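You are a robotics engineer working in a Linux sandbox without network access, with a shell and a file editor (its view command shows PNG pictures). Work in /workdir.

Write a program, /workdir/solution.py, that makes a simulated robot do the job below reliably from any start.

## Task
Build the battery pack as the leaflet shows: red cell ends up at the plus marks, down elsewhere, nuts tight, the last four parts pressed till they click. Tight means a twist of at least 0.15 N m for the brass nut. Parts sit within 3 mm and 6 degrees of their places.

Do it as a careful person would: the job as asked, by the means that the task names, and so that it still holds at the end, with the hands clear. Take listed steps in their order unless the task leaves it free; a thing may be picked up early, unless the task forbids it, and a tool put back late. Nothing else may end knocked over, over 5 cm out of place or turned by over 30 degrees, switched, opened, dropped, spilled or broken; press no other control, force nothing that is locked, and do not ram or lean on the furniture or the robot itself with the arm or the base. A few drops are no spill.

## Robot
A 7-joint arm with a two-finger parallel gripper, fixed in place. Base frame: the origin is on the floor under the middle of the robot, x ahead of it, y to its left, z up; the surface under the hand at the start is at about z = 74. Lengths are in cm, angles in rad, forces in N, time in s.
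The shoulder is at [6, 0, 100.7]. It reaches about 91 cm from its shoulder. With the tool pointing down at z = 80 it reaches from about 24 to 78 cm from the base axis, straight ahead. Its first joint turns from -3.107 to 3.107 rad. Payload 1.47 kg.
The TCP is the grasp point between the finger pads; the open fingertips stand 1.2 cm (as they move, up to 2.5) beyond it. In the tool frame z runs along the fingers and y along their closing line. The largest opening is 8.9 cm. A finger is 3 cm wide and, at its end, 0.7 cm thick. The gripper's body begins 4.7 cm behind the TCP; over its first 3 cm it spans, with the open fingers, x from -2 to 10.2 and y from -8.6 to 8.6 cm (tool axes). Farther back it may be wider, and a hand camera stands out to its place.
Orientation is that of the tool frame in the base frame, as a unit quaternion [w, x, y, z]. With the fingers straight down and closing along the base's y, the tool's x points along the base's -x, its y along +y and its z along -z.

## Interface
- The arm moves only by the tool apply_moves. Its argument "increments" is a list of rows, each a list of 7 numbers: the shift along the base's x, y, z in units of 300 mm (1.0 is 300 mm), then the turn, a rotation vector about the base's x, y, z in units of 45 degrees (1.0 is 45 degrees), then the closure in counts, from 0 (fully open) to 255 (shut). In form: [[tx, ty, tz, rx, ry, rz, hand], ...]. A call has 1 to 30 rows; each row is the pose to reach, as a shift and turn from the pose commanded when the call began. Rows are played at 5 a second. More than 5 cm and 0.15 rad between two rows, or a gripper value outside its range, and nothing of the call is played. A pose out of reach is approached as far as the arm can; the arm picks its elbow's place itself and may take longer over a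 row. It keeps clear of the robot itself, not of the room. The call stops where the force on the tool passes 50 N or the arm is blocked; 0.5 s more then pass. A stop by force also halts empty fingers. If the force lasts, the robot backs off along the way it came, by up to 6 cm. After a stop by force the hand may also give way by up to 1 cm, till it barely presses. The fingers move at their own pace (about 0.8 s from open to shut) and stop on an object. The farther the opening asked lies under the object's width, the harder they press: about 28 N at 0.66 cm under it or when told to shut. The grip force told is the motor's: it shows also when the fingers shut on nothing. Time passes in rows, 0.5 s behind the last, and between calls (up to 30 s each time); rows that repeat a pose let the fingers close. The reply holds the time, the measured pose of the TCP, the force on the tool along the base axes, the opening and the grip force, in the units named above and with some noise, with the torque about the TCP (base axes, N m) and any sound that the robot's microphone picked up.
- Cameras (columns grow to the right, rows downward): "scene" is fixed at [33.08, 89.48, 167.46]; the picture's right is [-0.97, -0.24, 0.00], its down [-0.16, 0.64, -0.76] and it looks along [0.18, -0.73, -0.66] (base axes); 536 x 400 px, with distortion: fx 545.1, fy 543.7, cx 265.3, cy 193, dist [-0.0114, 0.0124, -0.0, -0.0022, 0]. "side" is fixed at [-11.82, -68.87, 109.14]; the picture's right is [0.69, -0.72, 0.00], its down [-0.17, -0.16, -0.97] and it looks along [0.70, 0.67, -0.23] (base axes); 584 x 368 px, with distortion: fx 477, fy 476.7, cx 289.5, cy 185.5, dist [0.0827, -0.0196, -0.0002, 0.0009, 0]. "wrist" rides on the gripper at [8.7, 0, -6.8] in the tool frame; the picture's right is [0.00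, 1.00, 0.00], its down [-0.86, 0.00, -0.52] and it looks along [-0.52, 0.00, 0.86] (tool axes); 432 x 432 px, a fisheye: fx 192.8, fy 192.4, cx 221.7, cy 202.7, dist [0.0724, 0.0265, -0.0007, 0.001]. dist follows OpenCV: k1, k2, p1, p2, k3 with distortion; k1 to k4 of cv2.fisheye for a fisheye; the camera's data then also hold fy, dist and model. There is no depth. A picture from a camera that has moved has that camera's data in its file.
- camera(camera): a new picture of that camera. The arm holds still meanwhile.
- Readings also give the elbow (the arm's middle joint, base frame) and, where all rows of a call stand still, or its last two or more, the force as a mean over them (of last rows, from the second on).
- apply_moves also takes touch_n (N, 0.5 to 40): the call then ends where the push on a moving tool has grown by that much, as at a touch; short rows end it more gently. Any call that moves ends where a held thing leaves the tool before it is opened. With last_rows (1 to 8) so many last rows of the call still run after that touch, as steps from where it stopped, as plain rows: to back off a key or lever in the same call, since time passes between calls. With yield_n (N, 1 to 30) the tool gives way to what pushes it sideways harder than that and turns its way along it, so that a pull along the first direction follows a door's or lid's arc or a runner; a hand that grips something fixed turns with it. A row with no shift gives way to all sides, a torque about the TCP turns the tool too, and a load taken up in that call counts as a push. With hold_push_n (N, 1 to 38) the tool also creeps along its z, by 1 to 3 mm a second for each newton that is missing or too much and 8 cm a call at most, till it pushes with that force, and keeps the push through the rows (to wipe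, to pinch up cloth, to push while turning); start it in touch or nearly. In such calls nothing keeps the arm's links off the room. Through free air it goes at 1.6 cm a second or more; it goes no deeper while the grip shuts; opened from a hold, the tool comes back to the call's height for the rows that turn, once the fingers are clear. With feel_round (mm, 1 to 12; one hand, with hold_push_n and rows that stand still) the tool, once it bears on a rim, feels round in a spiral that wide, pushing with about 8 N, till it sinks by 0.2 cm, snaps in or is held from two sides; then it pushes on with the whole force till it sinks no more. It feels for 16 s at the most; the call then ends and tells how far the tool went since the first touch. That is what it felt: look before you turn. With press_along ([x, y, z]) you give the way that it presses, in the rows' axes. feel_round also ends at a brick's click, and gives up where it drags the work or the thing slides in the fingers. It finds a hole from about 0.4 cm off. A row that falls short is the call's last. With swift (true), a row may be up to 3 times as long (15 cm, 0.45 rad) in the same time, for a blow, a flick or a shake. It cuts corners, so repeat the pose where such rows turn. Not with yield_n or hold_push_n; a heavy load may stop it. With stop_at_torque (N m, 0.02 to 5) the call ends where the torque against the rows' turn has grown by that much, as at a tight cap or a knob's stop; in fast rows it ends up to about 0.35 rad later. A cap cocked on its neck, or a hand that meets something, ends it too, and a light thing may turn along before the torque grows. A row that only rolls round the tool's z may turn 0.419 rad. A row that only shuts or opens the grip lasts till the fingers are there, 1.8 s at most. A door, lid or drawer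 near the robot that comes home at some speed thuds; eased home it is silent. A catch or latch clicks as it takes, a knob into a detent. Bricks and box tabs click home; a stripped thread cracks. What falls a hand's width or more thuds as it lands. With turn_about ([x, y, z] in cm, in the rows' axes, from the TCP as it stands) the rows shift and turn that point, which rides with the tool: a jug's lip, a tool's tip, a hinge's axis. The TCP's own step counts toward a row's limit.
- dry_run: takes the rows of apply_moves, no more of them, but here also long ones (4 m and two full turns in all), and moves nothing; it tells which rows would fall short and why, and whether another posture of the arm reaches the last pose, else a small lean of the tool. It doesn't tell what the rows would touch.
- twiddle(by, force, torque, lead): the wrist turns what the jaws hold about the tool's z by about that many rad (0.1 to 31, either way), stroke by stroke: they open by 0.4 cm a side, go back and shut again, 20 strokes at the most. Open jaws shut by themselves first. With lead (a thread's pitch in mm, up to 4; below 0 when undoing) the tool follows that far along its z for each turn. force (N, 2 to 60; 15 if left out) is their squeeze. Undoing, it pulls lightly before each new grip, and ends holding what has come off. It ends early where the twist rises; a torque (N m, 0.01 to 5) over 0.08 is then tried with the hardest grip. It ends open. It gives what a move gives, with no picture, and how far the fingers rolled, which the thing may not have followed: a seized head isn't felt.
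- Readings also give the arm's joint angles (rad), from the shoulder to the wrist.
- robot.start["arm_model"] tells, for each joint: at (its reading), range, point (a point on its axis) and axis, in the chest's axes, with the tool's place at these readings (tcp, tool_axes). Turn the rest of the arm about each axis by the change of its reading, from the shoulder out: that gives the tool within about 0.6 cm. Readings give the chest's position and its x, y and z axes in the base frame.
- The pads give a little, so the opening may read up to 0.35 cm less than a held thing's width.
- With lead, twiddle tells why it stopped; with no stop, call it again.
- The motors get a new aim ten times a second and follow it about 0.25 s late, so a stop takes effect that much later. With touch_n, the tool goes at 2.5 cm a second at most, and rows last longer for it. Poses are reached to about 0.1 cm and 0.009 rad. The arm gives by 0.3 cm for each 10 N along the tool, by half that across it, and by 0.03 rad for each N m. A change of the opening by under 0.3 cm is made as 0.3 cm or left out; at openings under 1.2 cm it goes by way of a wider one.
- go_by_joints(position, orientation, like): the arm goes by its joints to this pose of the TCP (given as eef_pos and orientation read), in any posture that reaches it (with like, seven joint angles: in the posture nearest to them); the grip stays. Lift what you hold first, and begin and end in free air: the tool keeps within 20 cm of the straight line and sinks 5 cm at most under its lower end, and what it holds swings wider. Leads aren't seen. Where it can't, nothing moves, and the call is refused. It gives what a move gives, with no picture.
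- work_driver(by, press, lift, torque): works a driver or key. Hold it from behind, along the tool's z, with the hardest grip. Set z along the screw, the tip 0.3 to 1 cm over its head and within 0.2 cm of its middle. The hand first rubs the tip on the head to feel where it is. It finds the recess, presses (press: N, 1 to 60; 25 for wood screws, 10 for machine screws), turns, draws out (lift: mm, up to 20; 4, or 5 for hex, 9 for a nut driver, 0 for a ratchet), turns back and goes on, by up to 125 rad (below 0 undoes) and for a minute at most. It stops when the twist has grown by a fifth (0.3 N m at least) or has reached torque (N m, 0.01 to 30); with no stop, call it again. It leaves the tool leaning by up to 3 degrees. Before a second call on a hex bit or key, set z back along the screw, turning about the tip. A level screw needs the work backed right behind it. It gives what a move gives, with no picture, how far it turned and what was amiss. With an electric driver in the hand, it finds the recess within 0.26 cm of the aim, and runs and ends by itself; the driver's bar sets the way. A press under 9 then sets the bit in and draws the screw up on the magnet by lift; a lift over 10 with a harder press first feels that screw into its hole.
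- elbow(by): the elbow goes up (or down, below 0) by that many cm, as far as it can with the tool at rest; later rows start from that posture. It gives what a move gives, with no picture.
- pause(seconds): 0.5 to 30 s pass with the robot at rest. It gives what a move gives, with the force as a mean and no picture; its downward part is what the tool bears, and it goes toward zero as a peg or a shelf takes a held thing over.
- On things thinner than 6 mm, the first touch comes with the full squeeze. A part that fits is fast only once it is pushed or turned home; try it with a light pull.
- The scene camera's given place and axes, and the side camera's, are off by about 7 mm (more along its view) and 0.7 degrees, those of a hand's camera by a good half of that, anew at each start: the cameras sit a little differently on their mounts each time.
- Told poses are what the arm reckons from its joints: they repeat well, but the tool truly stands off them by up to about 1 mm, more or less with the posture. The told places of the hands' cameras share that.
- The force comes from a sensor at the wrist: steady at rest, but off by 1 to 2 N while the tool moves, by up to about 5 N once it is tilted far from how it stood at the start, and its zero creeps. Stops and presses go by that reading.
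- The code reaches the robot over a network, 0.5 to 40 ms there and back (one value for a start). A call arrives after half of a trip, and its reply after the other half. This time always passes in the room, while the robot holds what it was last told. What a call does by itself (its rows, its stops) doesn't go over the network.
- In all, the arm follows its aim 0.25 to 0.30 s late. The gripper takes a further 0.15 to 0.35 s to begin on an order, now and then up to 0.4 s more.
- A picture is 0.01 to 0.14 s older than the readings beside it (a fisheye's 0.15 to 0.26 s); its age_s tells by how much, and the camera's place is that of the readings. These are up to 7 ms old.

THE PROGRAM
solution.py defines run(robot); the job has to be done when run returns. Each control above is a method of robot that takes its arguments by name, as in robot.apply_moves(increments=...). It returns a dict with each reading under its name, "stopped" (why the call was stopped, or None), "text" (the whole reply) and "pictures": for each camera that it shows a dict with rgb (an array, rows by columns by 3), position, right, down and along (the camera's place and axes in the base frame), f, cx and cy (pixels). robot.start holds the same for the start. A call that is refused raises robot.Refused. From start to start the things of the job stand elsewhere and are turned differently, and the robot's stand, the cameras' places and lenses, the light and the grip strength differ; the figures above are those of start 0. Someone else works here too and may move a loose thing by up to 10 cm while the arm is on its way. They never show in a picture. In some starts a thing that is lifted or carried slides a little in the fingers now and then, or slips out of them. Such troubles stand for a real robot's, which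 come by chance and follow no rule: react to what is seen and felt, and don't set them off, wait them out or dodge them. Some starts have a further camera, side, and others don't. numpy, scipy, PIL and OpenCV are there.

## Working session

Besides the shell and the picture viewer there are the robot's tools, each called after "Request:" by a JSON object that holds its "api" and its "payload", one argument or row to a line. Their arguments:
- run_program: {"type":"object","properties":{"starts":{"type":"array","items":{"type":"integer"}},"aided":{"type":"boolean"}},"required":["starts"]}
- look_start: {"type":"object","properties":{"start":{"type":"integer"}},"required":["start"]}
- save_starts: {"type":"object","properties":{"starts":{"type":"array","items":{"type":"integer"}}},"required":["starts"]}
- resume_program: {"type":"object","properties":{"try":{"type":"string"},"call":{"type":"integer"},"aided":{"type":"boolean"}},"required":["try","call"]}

Start 0 reads:
time_s: 0.0
eef_pos: [41.01, -24.42, 107.14]
orientation: [0.0, -0.001, 1.0, 0.0]
contact_force: [0.0, 0.0, 0.0]
ft_torque: [0.0, 0.0, 0.0]
gripper_width: 8.87
grasp_force: 0.1
joint angles: [-0.653, -0.178, 0.04, 1.932, 0.007, 1.386, 2.525]
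elbow: [6.1, 0.2, 130.51]
chest position: [0.0, 0.01, 100.7]
chest axes: [[1.0, 0.0004, 0.0], [-0.0004, 1.0, 0.0], [0.0, 0.0, 1.0]]
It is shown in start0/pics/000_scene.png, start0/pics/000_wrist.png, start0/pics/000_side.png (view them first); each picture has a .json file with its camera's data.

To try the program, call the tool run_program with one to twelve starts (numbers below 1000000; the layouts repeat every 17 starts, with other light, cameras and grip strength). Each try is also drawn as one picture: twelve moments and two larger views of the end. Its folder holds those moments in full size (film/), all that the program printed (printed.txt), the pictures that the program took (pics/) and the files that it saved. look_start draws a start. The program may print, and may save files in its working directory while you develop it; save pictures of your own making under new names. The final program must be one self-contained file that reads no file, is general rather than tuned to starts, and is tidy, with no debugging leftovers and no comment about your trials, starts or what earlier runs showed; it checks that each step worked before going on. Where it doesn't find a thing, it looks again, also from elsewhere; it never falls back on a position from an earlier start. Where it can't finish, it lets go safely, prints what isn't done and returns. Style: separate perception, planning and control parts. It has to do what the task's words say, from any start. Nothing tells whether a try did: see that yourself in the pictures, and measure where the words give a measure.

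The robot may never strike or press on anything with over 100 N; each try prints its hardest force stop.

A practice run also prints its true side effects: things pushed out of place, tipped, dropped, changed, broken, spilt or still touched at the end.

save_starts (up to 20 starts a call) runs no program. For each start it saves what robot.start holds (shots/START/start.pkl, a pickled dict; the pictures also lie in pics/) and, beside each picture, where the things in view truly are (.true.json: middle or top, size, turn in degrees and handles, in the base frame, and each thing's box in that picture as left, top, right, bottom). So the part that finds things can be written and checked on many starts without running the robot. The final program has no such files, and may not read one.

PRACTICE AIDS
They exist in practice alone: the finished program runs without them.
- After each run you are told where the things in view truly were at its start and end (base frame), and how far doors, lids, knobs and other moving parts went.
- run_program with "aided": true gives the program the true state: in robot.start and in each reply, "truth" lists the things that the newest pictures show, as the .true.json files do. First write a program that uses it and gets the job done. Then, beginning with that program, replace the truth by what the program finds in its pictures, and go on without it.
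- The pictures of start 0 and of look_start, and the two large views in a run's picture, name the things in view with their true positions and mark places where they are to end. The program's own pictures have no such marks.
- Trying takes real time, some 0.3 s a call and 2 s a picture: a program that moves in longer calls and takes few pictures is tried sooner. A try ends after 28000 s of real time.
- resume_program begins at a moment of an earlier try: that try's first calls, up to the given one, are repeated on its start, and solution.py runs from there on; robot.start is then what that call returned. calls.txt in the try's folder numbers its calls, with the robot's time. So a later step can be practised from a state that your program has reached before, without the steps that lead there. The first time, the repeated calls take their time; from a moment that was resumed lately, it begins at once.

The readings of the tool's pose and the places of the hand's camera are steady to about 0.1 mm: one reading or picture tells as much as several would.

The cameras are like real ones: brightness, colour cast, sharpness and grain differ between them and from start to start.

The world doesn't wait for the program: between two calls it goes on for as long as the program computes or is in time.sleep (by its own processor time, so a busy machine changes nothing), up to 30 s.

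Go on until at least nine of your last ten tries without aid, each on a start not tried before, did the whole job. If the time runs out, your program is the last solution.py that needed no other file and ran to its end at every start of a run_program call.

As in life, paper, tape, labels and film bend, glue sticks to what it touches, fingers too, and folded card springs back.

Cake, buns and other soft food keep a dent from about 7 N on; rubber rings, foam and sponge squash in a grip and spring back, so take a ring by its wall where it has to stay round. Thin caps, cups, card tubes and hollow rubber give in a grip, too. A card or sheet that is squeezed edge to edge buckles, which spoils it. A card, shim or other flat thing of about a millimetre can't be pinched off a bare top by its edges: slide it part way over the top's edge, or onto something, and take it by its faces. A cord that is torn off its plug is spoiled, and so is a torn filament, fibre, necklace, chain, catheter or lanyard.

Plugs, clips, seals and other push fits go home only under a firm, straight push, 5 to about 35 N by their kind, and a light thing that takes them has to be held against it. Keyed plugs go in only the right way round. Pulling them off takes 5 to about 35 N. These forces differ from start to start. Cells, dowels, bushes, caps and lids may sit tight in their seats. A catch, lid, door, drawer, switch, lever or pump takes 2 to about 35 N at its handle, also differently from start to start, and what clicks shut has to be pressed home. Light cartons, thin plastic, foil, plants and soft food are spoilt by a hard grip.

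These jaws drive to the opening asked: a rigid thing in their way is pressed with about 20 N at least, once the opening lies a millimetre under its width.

```bash
cd /workdir; ls -laR . | head -50; cat start0/pics/*.json; nproc; free -g; python3 -c "import cv2, scipy, numpy; print(cv2.__version__, scipy.__version__, numpy.__version__)"
```

```text
.:
total 16
drwxr-xr-x  4 agent agent 4096 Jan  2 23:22 .
drwxr-xr-x 22 root  root  4096 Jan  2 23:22 ..
drwxr-xr-x  2 agent agent 4096 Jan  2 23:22 pics
drwxr-xr-x  3 agent agent 4096 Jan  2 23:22 start0

./pics:
total 8
drwxr-xr-x 2 agent agent 4096 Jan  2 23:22 .
drwxr-xr-x 4 agent agent 4096 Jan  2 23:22 ..

./start0:
total 12
drwxr-xr-x 3 agent agent 4096 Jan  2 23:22 .
drwxr-xr-x 4 agent agent 4096 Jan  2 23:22 ..
drwxr-xr-x 2 agent agent 4096 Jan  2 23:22 pics

./start0/pics:
total 928
drwxr-xr-x 2 agent agent   4096 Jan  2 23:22 .
drwxr-xr-x 3 agent agent   4096 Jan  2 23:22 ..
-rw-r--r-- 1 agent agent    272 Jan  1  1970 000_scene.json
-rw-r--r-- 1 agent agent 334497 Jan  1  1970 000_scene.png
-rw-r--r-- 1 agent agent    277 Jan  1  1970 000_side.json
-rw-r--r-- 1 agent agent 347983 Jan  1  1970 000_side.png
-rw-r--r-- 1 agent agent    264 Jan  1  1970 000_wrist.json
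-rw-r--r-- 1 agent agent 245526 Jan  1  1970 000_wrist.png
{"position": [33.08, 89.48, 167.46], "right": [-0.9697, -0.2442, 0.0], "down": [-0.16, 0.6356, -0.7552], "along": [0.1844, -0.7324, -0.6554], "f": 545.1, "cx": 265.3, "cy": 193.0, "fy": 543.7, "dist": [-0.0114, 0.0124, -0.0, -0.0022, 0], "model": "radial", "age_s": 0.053}{"position": [-11.82, -68.87, 109.14], "right": [0.6913, -0.7225, 0.0], "down": [-0.1656, -0.1584, -0.9734], "along": [0.7033, 0.6729, -0.2291], "f": 477.0, "cx": 289.5, "cy": 185.5, "fy": 476.7, "dist": [0.0827, -0.0196, -0.0002, 0.0009, 0], "model": "radial", "age_s": 0.098}{"position": [32.39, -24.39, 113.9], "right": [-0.0018, 1.0, 0.0], "down": [0.8562, 0.0015, 0.5167], "along": [0.5167, 0.001, -0.8562], "f": 192.8, "cx": 221.7, "cy": 202.7, "fy": 192.4, "dist": [0.0724, 0.0265, -0.0007, 0.001], "model": "fisheye", "age_s": 0.196}2
               total        used        free      shared  buff/cache   available
Mem:               3           0           3           0           0           3
Swap:              0           0           0
4.12.0 1.16.1 2.3.5
```

View /workdir/start0/pics/000_scene.png

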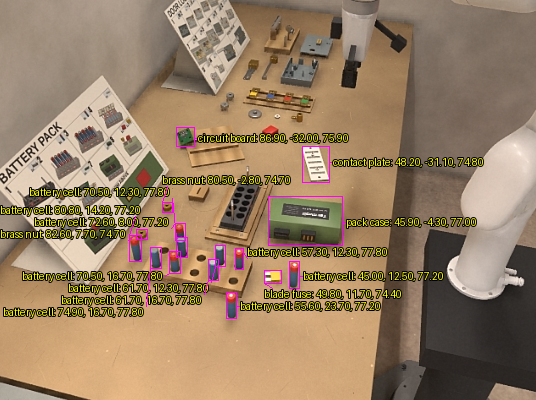

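View /workdir/start0/pics/000_wrist.png

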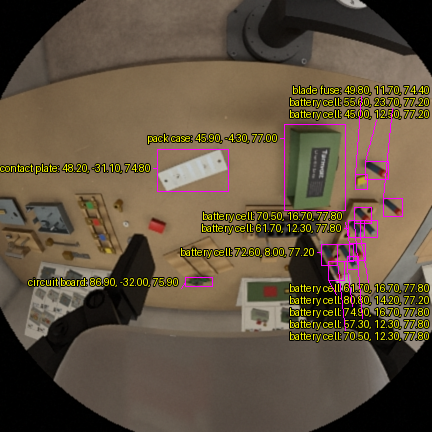

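View /workdir/start0/pics/000_side.png

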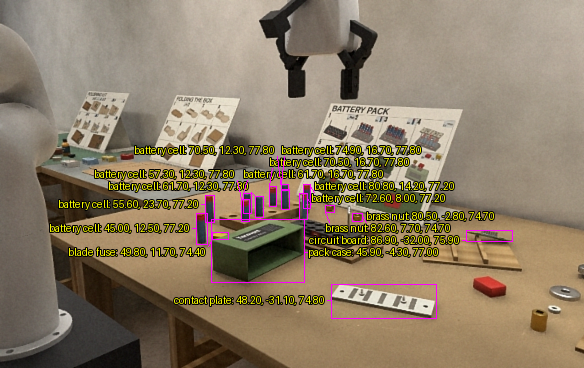

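Request:
{"api": "save_starts", "payload": {
  "starts": [0,1,2,3,4,5,6,7,8,9,10,11,12,13,14,15,16]
}}

```text
shots/0: start.pkl, pics/000_scene.true.json, pics/000_wrist.true.json, pics/000_side.true.json
shots/1: start.pkl, pics/000_scene.true.json, pics/000_wrist.true.json, pics/000_side.true.json
shots/2: start.pkl, pics/000_scene.true.json, pics/000_wrist.true.json, pics/000_side.true.json
shots/3: start.pkl, pics/000_scene.true.json, pics/000_wrist.true.json, pics/000_side.true.json
shots/4: start.pkl, pics/000_scene.true.json, pics/000_wrist.true.json, pics/000_side.true.json
shots/5: start.pkl, pics/000_scene.true.json, pics/000_wrist.true.json, pics/000_side.true.json
shots/6: start.pkl, pics/000_scene.true.json, pics/000_wrist.true.json, pics/000_side.true.json
shots/7: start.pkl, pics/000_scene.true.json, pics/000_wrist.true.json, pics/000_side.true.json
shots/8: start.pkl, pics/000_scene.true.json, pics/000_wrist.true.json, pics/000_side.true.json
shots/9: start.pkl, pics/000_scene.true.json, pics/000_wrist.true.json, pics/000_side.true.json
shots/10: start.pkl, pics/000_scene.true.json, pics/000_wrist.true.json, pics/000_side.true.json
shots/11: start.pkl, pics/000_scene.true.json, pics/000_wrist.true.json, pics/000_side.true.json
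shots/12: start.pkl, pics/000_scene.true.json, pics/000_wrist.true.json, pics/000_side.true.json
shots/13: start.pkl, pics/000_scene.true.json, pics/000_wrist.true.json, pics/000_side.true.json
shots/14: start.pkl, pics/000_scene.true.json, pics/000_wrist.true.json, pics/000_side.true.json
shots/15: start.pkl, pics/000_scene.true.json, pics/000_wrist.true.json, pics/000_side.true.json
shots/16: start.pkl, pics/000_scene.true.json, pics/000_wrist.true.json, pics/000_side.true.json
```

```bash
cd /workdir; ls -R shots/0; cat shots/0/pics/000_scene.true.json; echo; python3 -c "
import pickle
d=pickle.load(open('shots/0/start.pkl','rb'))
for k,v in d.items():
    if k=='pictures':
        for c,p in v.items():
            print(c,{a:(b.shape if hasattr(b,'shape') and a=='rgb' else b) for a,b in p.items()})
    else: print(k,repr(v))
"; pip list 2>/dev/null
```

```text
shots/0:
pics
start.pkl

shots/0/pics:
000_scene.json
000_scene.png
000_scene.true.json
000_side.json
000_side.png
000_side.true.json
000_wrist.json
000_wrist.png
000_wrist.true.json
{"time_s": 0.0, "things": [{"name": "battery cell", "centre": [45.0, 12.5, 77.2], "size": [1.8, 1.8, 6.5], "yaw": 169.0, "tilt": 0, "foot_top_z": [74.0, 80.5], "box": [289, 261, 299, 288]}, {"name": "battery cell", "centre": [61.7, 12.3, 77.8], "size": [1.8, 1.8, 6.5], "yaw": 90.0, "tilt": 180, "foot_top_z": [74.6, 81.1], "box": [215, 245, 225, 266]}, {"name": "battery cell", "centre": [72.6, 8.0, 77.2], "size": [1.8, 1.8, 6.5], "yaw": 136.0, "tilt": 0, "foot_top_z": [74.0, 80.5], "box": [175, 223, 185, 240]}, {"name": "battery cell", "centre": [61.7, 16.7, 77.8], "size": [1.8, 1.8, 6.5], "yaw": 90.0, "tilt": 180, "foot_top_z": [74.6, 81.1], "box": [208, 259, 218, 280]}, {"name": "battery cell", "centre": [70.5, 16.7, 77.8], "size":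 [1.8, 1.8, 6.5], "yaw": 90.0, "tilt": 0, "foot_top_z": [74.6, 81.1], "box": [169, 251, 180, 273]}, {"name": "battery cell", "centre": [80.8, 14.2, 77.2], "size": [1.8, 1.8, 6.5], "yaw": -18.0, "tilt": 0, "foot_top_z": [74.0, 80.5], "box": [129, 235, 141, 261]}, {"name": "battery cell", "centre": [74.9, 16.7, 77.8], "size": [1.8, 1.8, 6.5], "yaw": 90.0, "tilt": 180, "foot_top_z": [74.6, 81.1], "box": [150, 247, 161, 268]}, {"name": "battery cell", "centre": [57.3, 12.3, 77.8], "size": [1.8, 1.8, 6.5], "yaw": 90.0, "tilt": 0, "foot_top_z": [74.6, 81.1], "box": [235, 248, 243, 269]}, {"name": "battery cell", "centre": [70.5, 12.3, 77.8], "size": [1.8, 1.8, 6.5], "yaw": 90.0, "tilt": 180, "foot_top_z": [74.6, 81.1], "box": [176, 237, 187, 257]}, {"name": "battery cell", "centre": [55.6, 23.7, 77.2], "size": [1.8, 1.8, 6.5], "yaw": -17.0, "tilt": 0, "foot_top_z": [74.0, 80.5], "box": [226, 292, 236, 318]}, {"name": "contact plate", "centre": [48.2, -31.1, 74.8], "size": [15.4, 4.9, 1.7], "yaw": 111.0, "tilt": 0, "foot_top_z": [74.0, 75.7], "box": [302, 146, 329, 182]}, {"name": "brass nut", "centre": [82.6, 7.7, 74.7], "size": [2.2, 2.2, 1.5], "yaw": -63.0, "tilt": 0, "foot_top_z": [74.0, 75.5], "box": [136, 229, 147, 239]}, {"name": "brass nut", "centre": [80.5, -2.8, 74.7], "size": [2.2, 2.2, 1.5], "yaw": 158.0, "tilt": 0, "foot_top_z": [74.0, 75.5], "box": [162, 202, 172, 212]}, {"name": "circuit board", "centre": [86.9, -32.0, 75.9], "size": [8.2, 4.0, 1.3], "yaw": 121.0, "tilt": 21, "foot_top_z": [74.0, 77.8], "box": [176, 127, 194, 146]}, {"name": "pack case", "centre": [45.9, -4.3, 77.0], "size": [16.7, 6.0, 10.1], "yaw": -174.0, "tilt": 90, "foot_top_z": [74.0, 80.0], "box": [268, 196, 342, 245]}, {"name": "blade fuse", "centre": [49.8, 11.7, 74.4], "size": [2.9, 0.9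, 3.4], "yaw": -70.0, "tilt": 90, "foot_top_z": [74.0, 74.9], "box": [264, 270, 281, 283]}]}
stopped None
text 'time_s: 0.0\neef_pos: [41.01, -24.42, 107.14]\norientation: [0.0, -0.001, 1.0, 0.0]\ncontact_force: [0.0, 0.0, 0.0]\nft_torque: [0.0, 0.0, 0.0]\ngripper_width: 8.87\ngrasp_force: 0.1\njoint angles: [-0.653, -0.178, 0.04, 1.932, 0.007, 1.386, 2.525]\nelbow: [6.1, 0.2, 130.51]\nchest position: [0.0, 0.01, 100.7]\nchest axes: [[1.0, 0.0004, 0.0], [-0.0004, 1.0, 0.0], [0.0, 0.0, 1.0]]'
time_s 0.0
eef_pos [41.01, -24.42, 107.14]
orientation [0.0, -0.001, 1.0, 0.0]
contact_force [0.0, 0.0, 0.0]
ft_torque [0.0, 0.0, 0.0]
gripper_width 8.87
grasp_force 0.1
joint angles [-0.653, -0.178, 0.04, 1.932, 0.007, 1.386, 2.525]
elbow [6.1, 0.2, 130.51]
chest position [0.0, 0.01, 100.7]
chest axes [[1.0, 0.0004, 0.0], [-0.0004, 1.0, 0.0], [0.0, 0.0, 1.0]]
scene {'position': array([ 33.08,  89.48, 167.46]), 'right': array([-0.9697, -0.2442,  0.    ]), 'down': array([-0.16  ,  0.6356, -0.7552]), 'along': array([ 0.1844, -0.7324, -0.6554]), 'f': 545.1, 'cx': 265.3, 'cy': 193.0, 'fy': 543.7, 'dist': array([-0.0114,  0.0124, -0.    , -0.0022,  0.    ]), 'model': 'radial', 'age_s': 0.053, 'rgb': (400, 536, 3)}
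wrist {'position': array([ 32.39, -24.39, 113.9 ]), 'right': array([-0.0018,  1.    ,  0.    ]), 'down': array([0.8562, 0.0015, 0.5167]), 'along': array([ 0.5167,  0.001 , -0.8562]), 'f': 192.8, 'cx': 221.7, 'cy': 202.7, 'fy': 192.4, 'dist': array([ 0.0724,  0.0265, -0.0007,  0.001 ]), 'model': 'fisheye', 'age_s': 0.196, 'rgb': (432, 432, 3)}
side {'position': array([-11.82, -68.87, 109.14]), 'right': array([ 0.6913, -0.7225,  0.    ]), 'down': array([-0.1656, -0.1584, -0.9734]), 'along': array([ 0.7033,  0.6729, -0.2291]), 'f': 477.0, 'cx': 289.5, 'cy': 185.5, 'fy': 476.7, 'dist': array([ 0.0827, -0.0196, -0.0002,  0.0009,  0.    ]), 'model': 'radial', 'age_s': 0.098, 'rgb': (368, 584, 3)}
arm_model {'at': [-0.65328, -0.1782, 0.03979, 1.93278, 0.00698, 1.38649, 2.52479], 'range': [[-3.05433, 3.05433], [-2.02458, 2.05949], [-3.05433, 3.05433], [-0.05236, 3.15905], [-3.05433, 3.05433], [-1.65806, 3.10669], [-3.05433, 3.05433]], 'point': [[6.0, 0.0, 0.0], [6.0, 0.0, 0.0], [1.87, 3.16, 28.84], [6.1, 0.19, 29.77], [34.78, -20.03, 31.12], [34.78, -20.03, 31.12], [40.99, -24.42, 21.42]], 'axis': [[0.0, 0.0, 1.0], [0.6078, 0.7941, 0.0], [-0.1408, 0.1078, 0.9842], [0.5762, 0.8173, -0.007], [0.8028, -0.5676, -0.1829], [0.5773, 0.8165, -0.0001], [0.0003, -0.0003, -1.0]], 'slides': [False, False, False, False, False, False, False], 'tcp': [41.0, -24.42, 6.44], 'tool_axes': [[-1.0, -0.0013, -0.0003], [-0.0013, 1.0, -0.0003], [0.0003, -0.0003, -1.0]]}
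```

```bash
cd /workdir; python3 -c "
import cv2, numpy as np
for c in ['scene','side','wrist']:
    im=cv2.imread(f'shots/0/pics/000_{c}.png')
    cv2.imwrite(f'/tmp/{c}.png',cv2.resize(im,None,fx=3,fy=3,interpolation=cv2.INTER_CUBIC))
"; python3 -m pip list 2>/dev/null; python3 -V; which gcc g++ clang
```

```text
Python 3.13.15which: no gcc in (/usr/local/sbin:/usr/local/bin:/usr/sbin:/usr/bin:/sbin:/bin)
which: no g++ in (/usr/local/sbin:/usr/local/bin:/usr/sbin:/usr/bin:/sbin:/bin)
which: no clang in (/usr/local/sbin:/usr/local/bin:/usr/sbin:/usr/bin:/sbin:/bin)
```

View /tmp/scene.png

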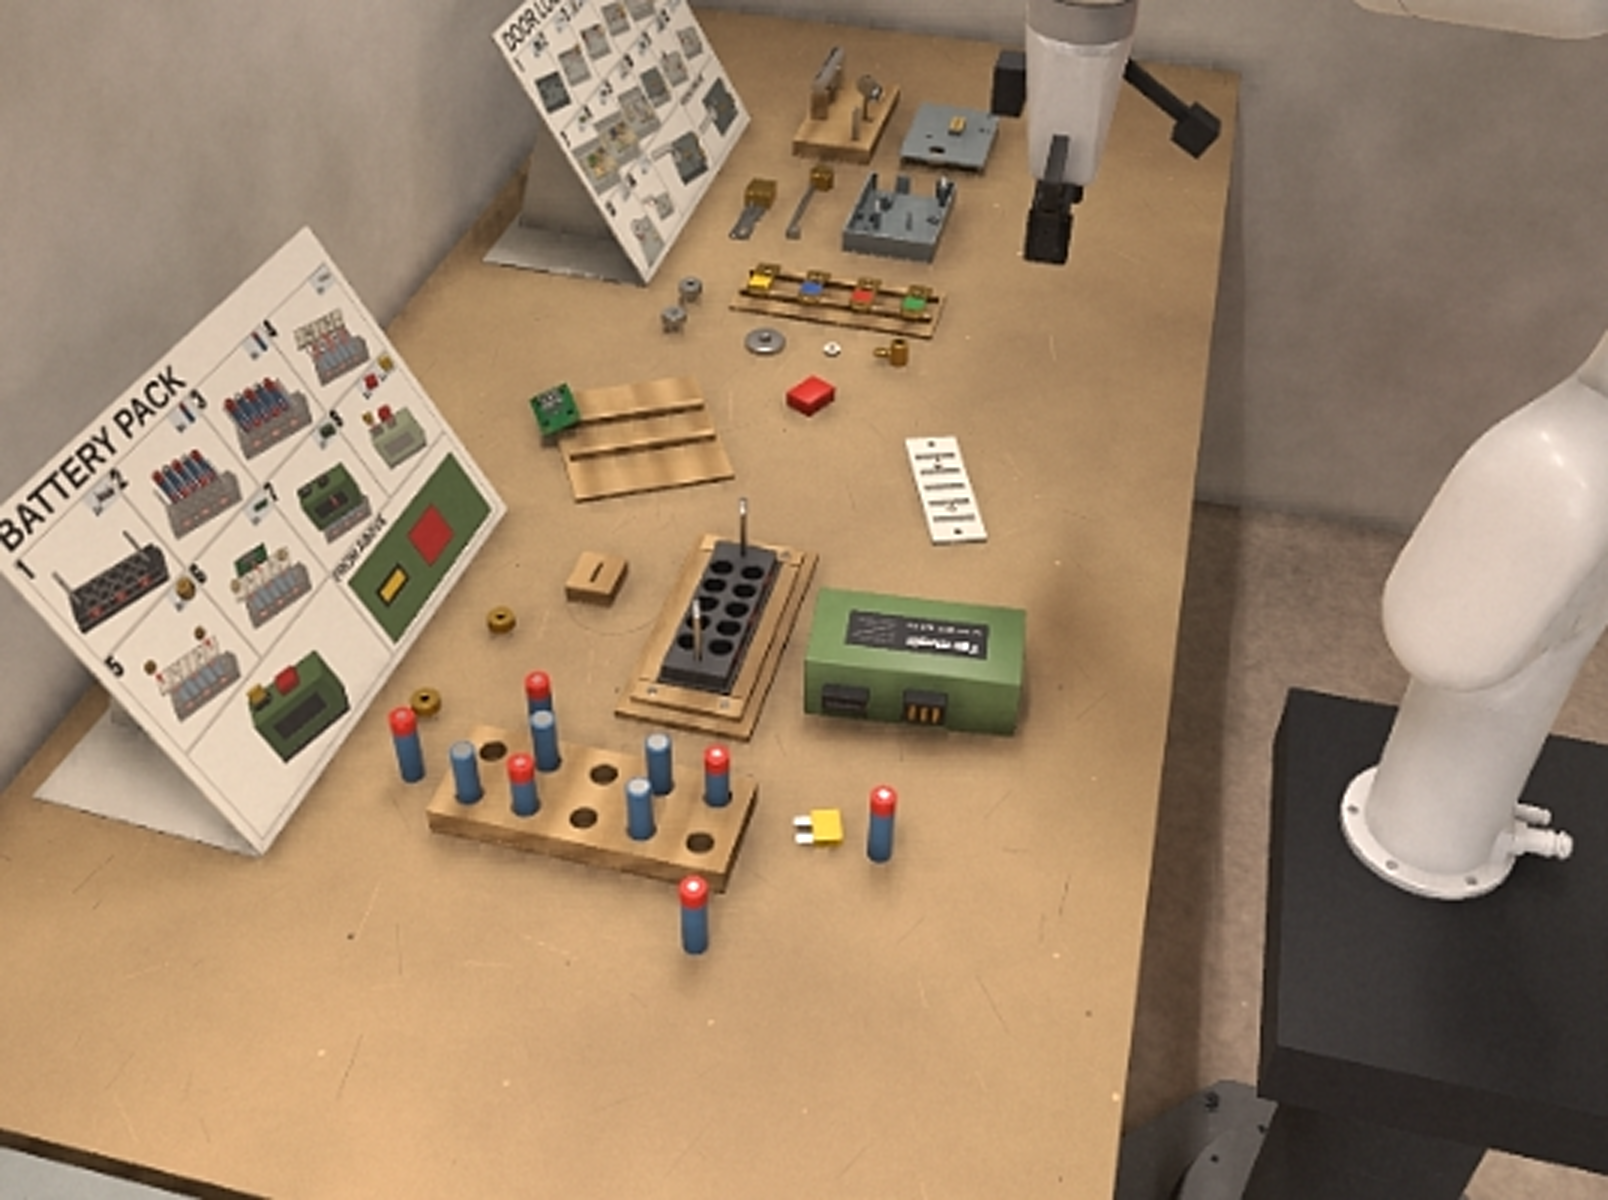

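View /tmp/side.png

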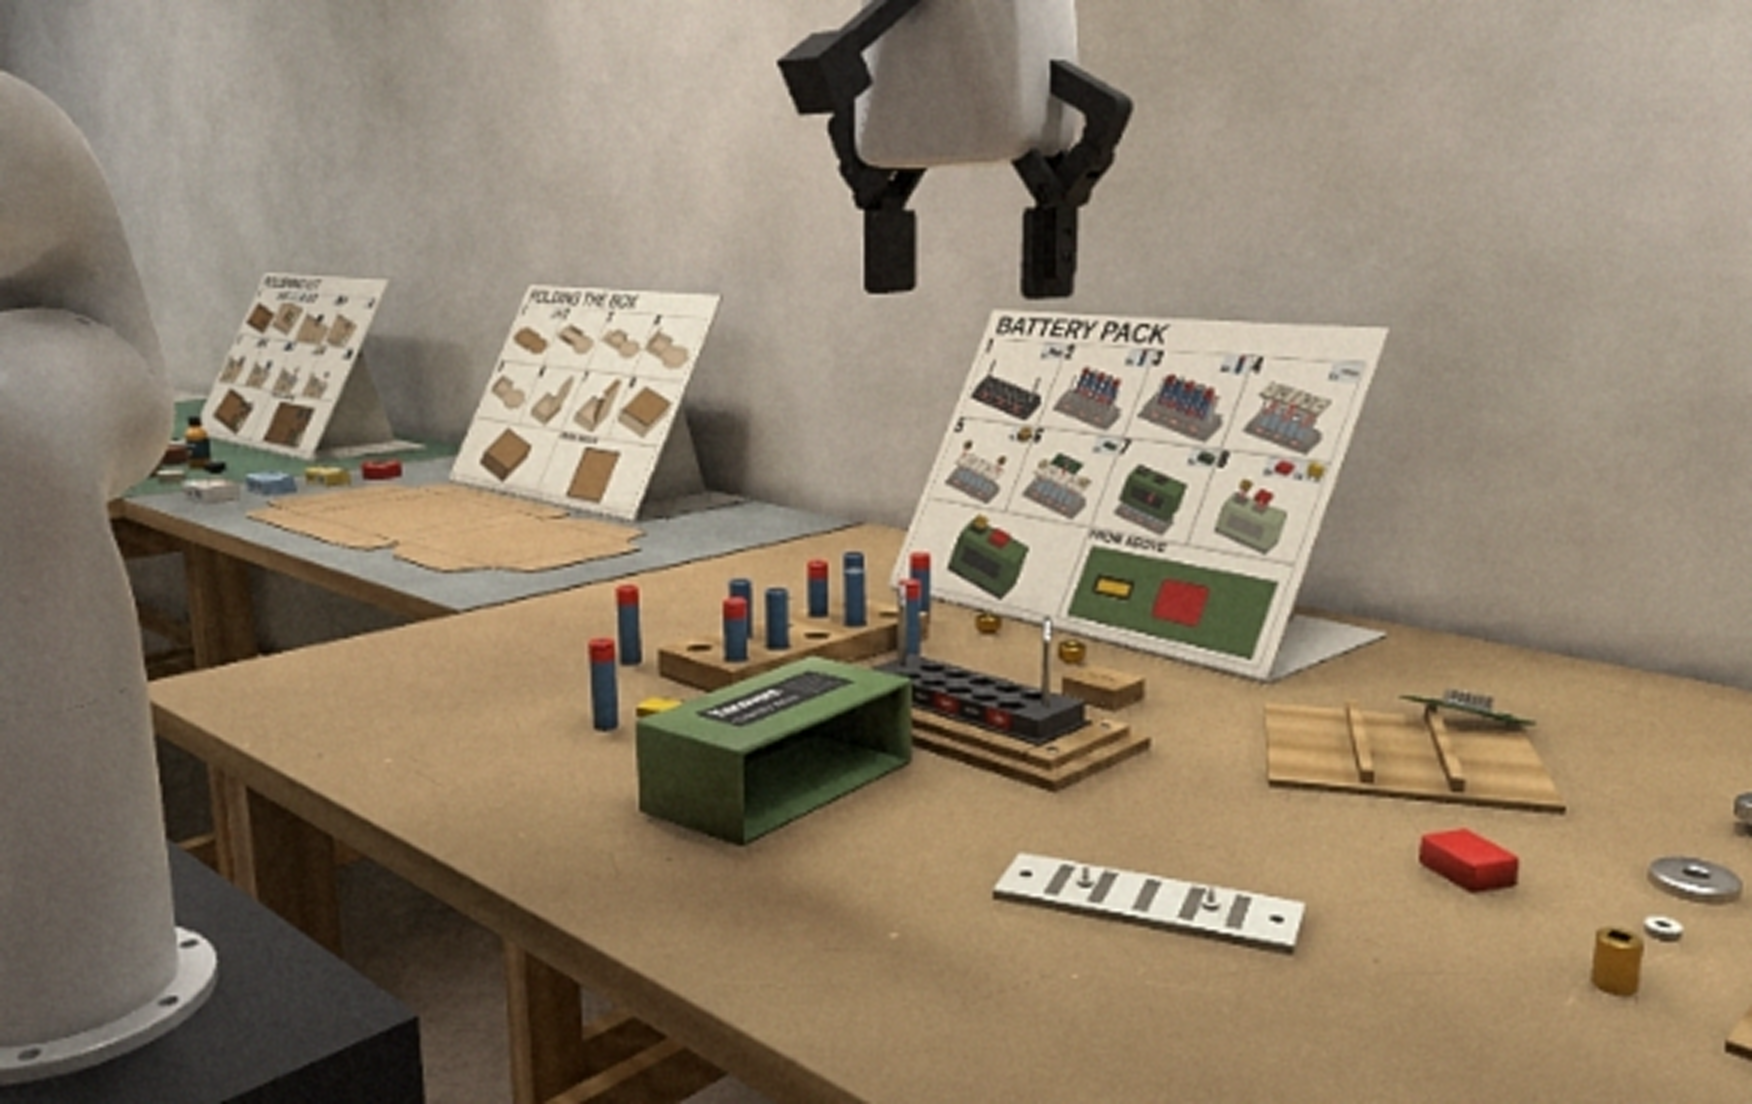

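```bash
cd /workdir; python3 -c "
import cv2, numpy as np
for k,g in enumerate([range(1,7),range(7,13),range(13,17)]):
    ims=[]
    for s in g:
        im=cv2.imread(f'shots/{s}/pics/000_scene.png'); print(s,im.shape)
        im=cv2.resize(im,(670,500),interpolation=cv2.INTER_CUBIC)
        cv2.putText(im,str(s),(10,30),0,1,(0,255,255),2)
        ims.append(im)
    while len(ims)<6: ims.append(ims[0]*0)
    cv2.imwrite(f'/tmp/m{k}.png',np.vstack([np.hstack(ims[:3]),np.hstack(ims[3:])]))
"
python3 -c "
import json,glob,pickle
for s in range(17):
    T={}
    for f in glob.glob(f'shots/{s}/pics/*.true.json'):
        for t in json.load(open(f))['things']:
            T[(t['name'],tuple(t.get('centre',t.get('top'))))]=t
    d=pickle.load(open(f'shots/{s}/start.pkl','rb'))
    print('==',s,d['eef_pos'],d['chest position'],list(d['pictures']))
    print('  cells',[(tuple(t['centre']),t['tilt']) for k,t in sorted(T.items()) if k[0]=='battery cell' and t['centre'][2]-0<1000 and (t['tilt'] not in (0,180))], sum(1 for k,t in T.items() if k[0]=='battery cell' and t['tilt']==0), sum(1 for k,t in T.items() if k[0]=='battery cell' and t['tilt']==180))
    print('  ','; '.join('%s %s y%d t%d'%(k[0].split()[-1],t['centre'],t['yaw'],t['tilt']) for k,t in sorted(T.items()) if k[0]!='battery cell'))
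"
```

```text
1 (400, 536, 3)
2 (400, 536, 3)
3 (400, 536, 3)
4 (400, 536, 3)
5 (400, 536, 3)
6 (400, 536, 3)
7 (400, 536, 3)
8 (400, 536, 3)
9 (400, 536, 3)
10 (400, 536, 3)
11 (400, 536, 3)
12 (400, 536, 3)
13 (400, 536, 3)
14 (400, 536, 3)
15 (400, 536, 3)
16 (400, 536, 3)
== 0 [41.01, -24.42, 107.14] [0.0, 0.01, 100.7] ['scene', 'wrist', 'side']
  cells [] 6 4
   fuse [49.8, 11.7, 74.4] y-70 t90; nut [80.5, -2.8, 74.7] y158 t0; nut [82.6, 7.7, 74.7] y-63 t0; board [86.9, -32.0, 75.9] y121 t21; plate [48.2, -31.1, 74.8] y111 t0; case [45.9, -4.3, 77.0] y-174 t90
== 1 [19.73, -46.62, 103.7] [-0.0, -0.0, 100.68] ['scene', 'wrist', 'side']
  cells [] 6 4
   fuse [26.9, -36.3, 74.4] y-61 t90; nut [24.3, -67.1, 74.7] y-69 t0; nut [25.6, -58.0, 74.7] y-32 t0; board [-2.7, -69.5, 75.2] y169 t0; plate [-13.9, -43.4, 74.8] y119 t0; case [7.2, -39.3, 77.0] y1 t90
== 2 [25.87, 36.86, 103.76] [-0.0, 0.0, 100.71] ['scene', 'wrist', 'side']
  cells [] 6 4
   fuse [77.2, -9.1, 74.4] y-134 t90; nut [67.5, 6.7, 74.7] y-24 t0; nut [70.8, 1.9, 74.7] y21 t0; board [75.9, -17.7, 75.9] y-114 t18; plate [68.9, -30.8, 75.4] y21 t0; case [36.7, -6.8, 77.0] y115 t90
== 3 [43.37, -16.11, 99.26] [0.0, 0.01, 100.68] ['scene', 'wrist', 'side']
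  cells [] 6 4
   fuse [51.3, -4.0, 74.4] y-128 t90; nut [69.8, 4.3, 74.7] y28 t0; nut [75.2, 4.7, 74.7] y105 t0; board [81.5, -39.6, 75.2] y176 t7; plate [67.4, -36.4, 76.4] y-68 t0; case [46.0, -26.7, 77.0] y-118 t90
== 4 [41.89, 33.15, 106.6] [0.01, 0.01, 100.7] ['scene', 'wrist', 'side']
  cells [] 6 4
   fuse [47.0, 18.9, 74.4] y-117 t90; nut [70.2, 24.4, 74.7] y137 t0; nut [72.2, 18.7, 74.7] y96 t0; board [71.5, 17.0, 75.8] y-1 t40; plate [71.6, -0.7, 76.1] y172 t15; case [50.9, -19.2, 77.0] y40 t90
== 5 [45.37, 9.14, 99.37] [0.01, 0.01, 100.7] ['scene', 'wrist', 'side']
  cells [] 6 4
   fuse [74.7, -14.2, 74.4] y82 t90; nut [68.3, 8.0, 74.7] y113 t0; nut [68.6, -11.5, 74.7] y96 t0; board [80.7, -30.7, 75.0] y46 t4; plate [47.4, -6.4, 75.3] y-114 t5; case [44.0, -22.3, 77.0] y9 t90
== 6 [45.16, 3.67, 105.3] [-0.0, 0.0, 100.7] ['scene', 'wrist', 'side']
  cells [] 6 4
   fuse [43.9, -0.5, 74.4] y-127 t90; nut [65.1, -0.7, 74.7] y104 t0; nut [66.1, 4.8, 74.7] y52 t0; board [72.1, -11.7, 76.1] y173 t20; plate [69.7, -23.3, 75.7] y145 t8; case [39.9, -23.5, 77.0] y-102 t90
== 7 [16.81, 44.84, 101.15] [0.0, 0.01, 100.7] ['scene', 'wrist', 'side']
  cells [] 6 4
   fuse [76.0, 4.5, 74.4] y36 t90; nut [60.3, 26.4, 74.7] y-106 t0; nut [64.9, 17.9, 74.7] y-177 t0; board [74.1, -20.7, 75.8] y29 t10; plate [59.9, -16.5, 75.2] y71 t7; case [45.5, -8.3, 77.0] y86 t90
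== 8 [37.76, 10.4, 107.49] [0.0, -0.0, 100.7] ['scene', 'wrist', 'side']
  cells [] 6 4
   fuse [50.9, 6.3, 74.8] y-66 t102; nut [72.1, 25.9, 74.7] y-16 t0; nut [76.7, 19.1, 74.7] y139 t0; board [72.8, -1.7, 75.0] y-93 t4; plate [65.3, 7.9, 75.7] y-90 t23; case [52.7, -14.2, 79.0] y-93 t0
== 9 [39.55, 8.69, 107.66] [-0.01, -0.01, 100.7] ['scene', 'wrist', 'side']
  cells [] 6 4
   fuse [80.2, -24.8, 74.4] y-140 t90; nut [66.9, 6.0, 74.7] y23 t0; nut [76.6, 1.3, 74.7] y78 t0; board [64.9, -41.1, 76.2] y-129 t12; plate [54.6, -29.4, 75.8] y73 t15; case [46.9, -7.6, 77.0] y112 t90
== 10 [23.96, 28.22, 100.64] [0.01, 0.0, 100.69] ['scene', 'wrist', 'side']
  cells [] 6 4
   fuse [76.6, 28.7, 74.4] y-3 t90; nut [66.7, 17.7, 74.7] y73 t0; nut [77.7, 9.0, 74.7] y174 t0; board [68.3, -6.4, 75.2] y109 t7; plate [61.0, -14.7, 76.4] y93 t10; case [42.6, -3.8, 77.0] y-77 t90
== 11 [47.74, -23.87, 109.88] [0.01, 0.0, 100.7] ['scene', 'wrist', 'side']
  cells [] 6 4
   fuse [68.3, 24.7, 74.4] y-172 t90; nut [64.3, 0.8, 74.7] y-154 t0; nut [70.9, 6.3, 74.7] y-40 t0; board [73.1, -15.8, 74.6] y-10 t0; plate [63.8, -37.2, 76.2] y47 t10; case [43.2, -25.0, 77.0] y-137 t90
== 12 [40.45, -22.53, 107.97] [0.0, 0.01, 100.72] ['scene', 'wrist', 'side']
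  cells [] 6 4
   fuse [64.9, 36.1, 74.4] y-46 t90; nut [66.6, 0.6, 74.7] y73 t0; nut [70.0, 9.1, 74.7] y82 t0; board [71.7, -24.0, 76.2] y77 t0; plate [64.0, -19.9, 76.3] y-99 t4; case [53.1, -28.6, 79.0] y-93 t0
== 13 [47.18, 7.64, 101.2] [-0.0, -0.01, 100.7] ['scene', 'wrist', 'side']
  cells [] 6 4
   fuse [44.5, -17.1, 74.4] y137 t90; nut [64.4, 11.6, 74.7] y-105 t0; nut [66.2, 24.3, 74.7] y-1 t0; board [75.5, -1.7, 75.0] y-21 t8; plate [63.5, -16.2, 76.0] y-126 t8; case [43.7, 1.3, 77.0] y97 t90
== 14 [39.34, 36.13, 105.06] [0.01, -0.01, 100.72] ['scene', 'wrist', 'side']
  cells [] 6 4
   fuse [45.5, 11.5, 74.4] y31 t90; nut [67.4, 18.6, 74.7] y68 t0; nut [74.9, 4.8, 74.7] y-46 t0; board [66.4, 5.6, 76.3] y-16 t0; plate [66.6, -12.8, 76.4] y-98 t0; case [45.9, -9.3, 77.0] y-88 t90
== 15 [42.0, 10.15, 105.63] [-0.01, 0.01, 100.72] ['scene', 'wrist', 'side']
  cells [] 6 4
   fuse [50.8, 9.3, 74.4] y81 t90; nut [73.7, 21.9, 74.7] y-34 t0; nut [75.9, 12.0, 74.7] y118 t0; board [76.6, -26.6, 75.8] y135 t18; plate [73.8, -11.6, 75.4] y135 t0; case [45.5, -15.9, 77.0] y58 t90
== 16 [45.22, -28.43, 99.83] [-0.0, 0.01, 100.7] ['scene', 'wrist', 'side']
  cells [] 6 4
   fuse [45.2, -11.5, 74.4] y113 t90; nut [69.4, -1.3, 74.7] y151 t0; nut [75.8, -2.7, 74.7] y-84 t0; board [68.7, -36.3, 75.8] y73 t10; plate [49.3, -25.6, 74.8] y-99 t0; case [59.7, -38.5, 77.0] y91 t90
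```

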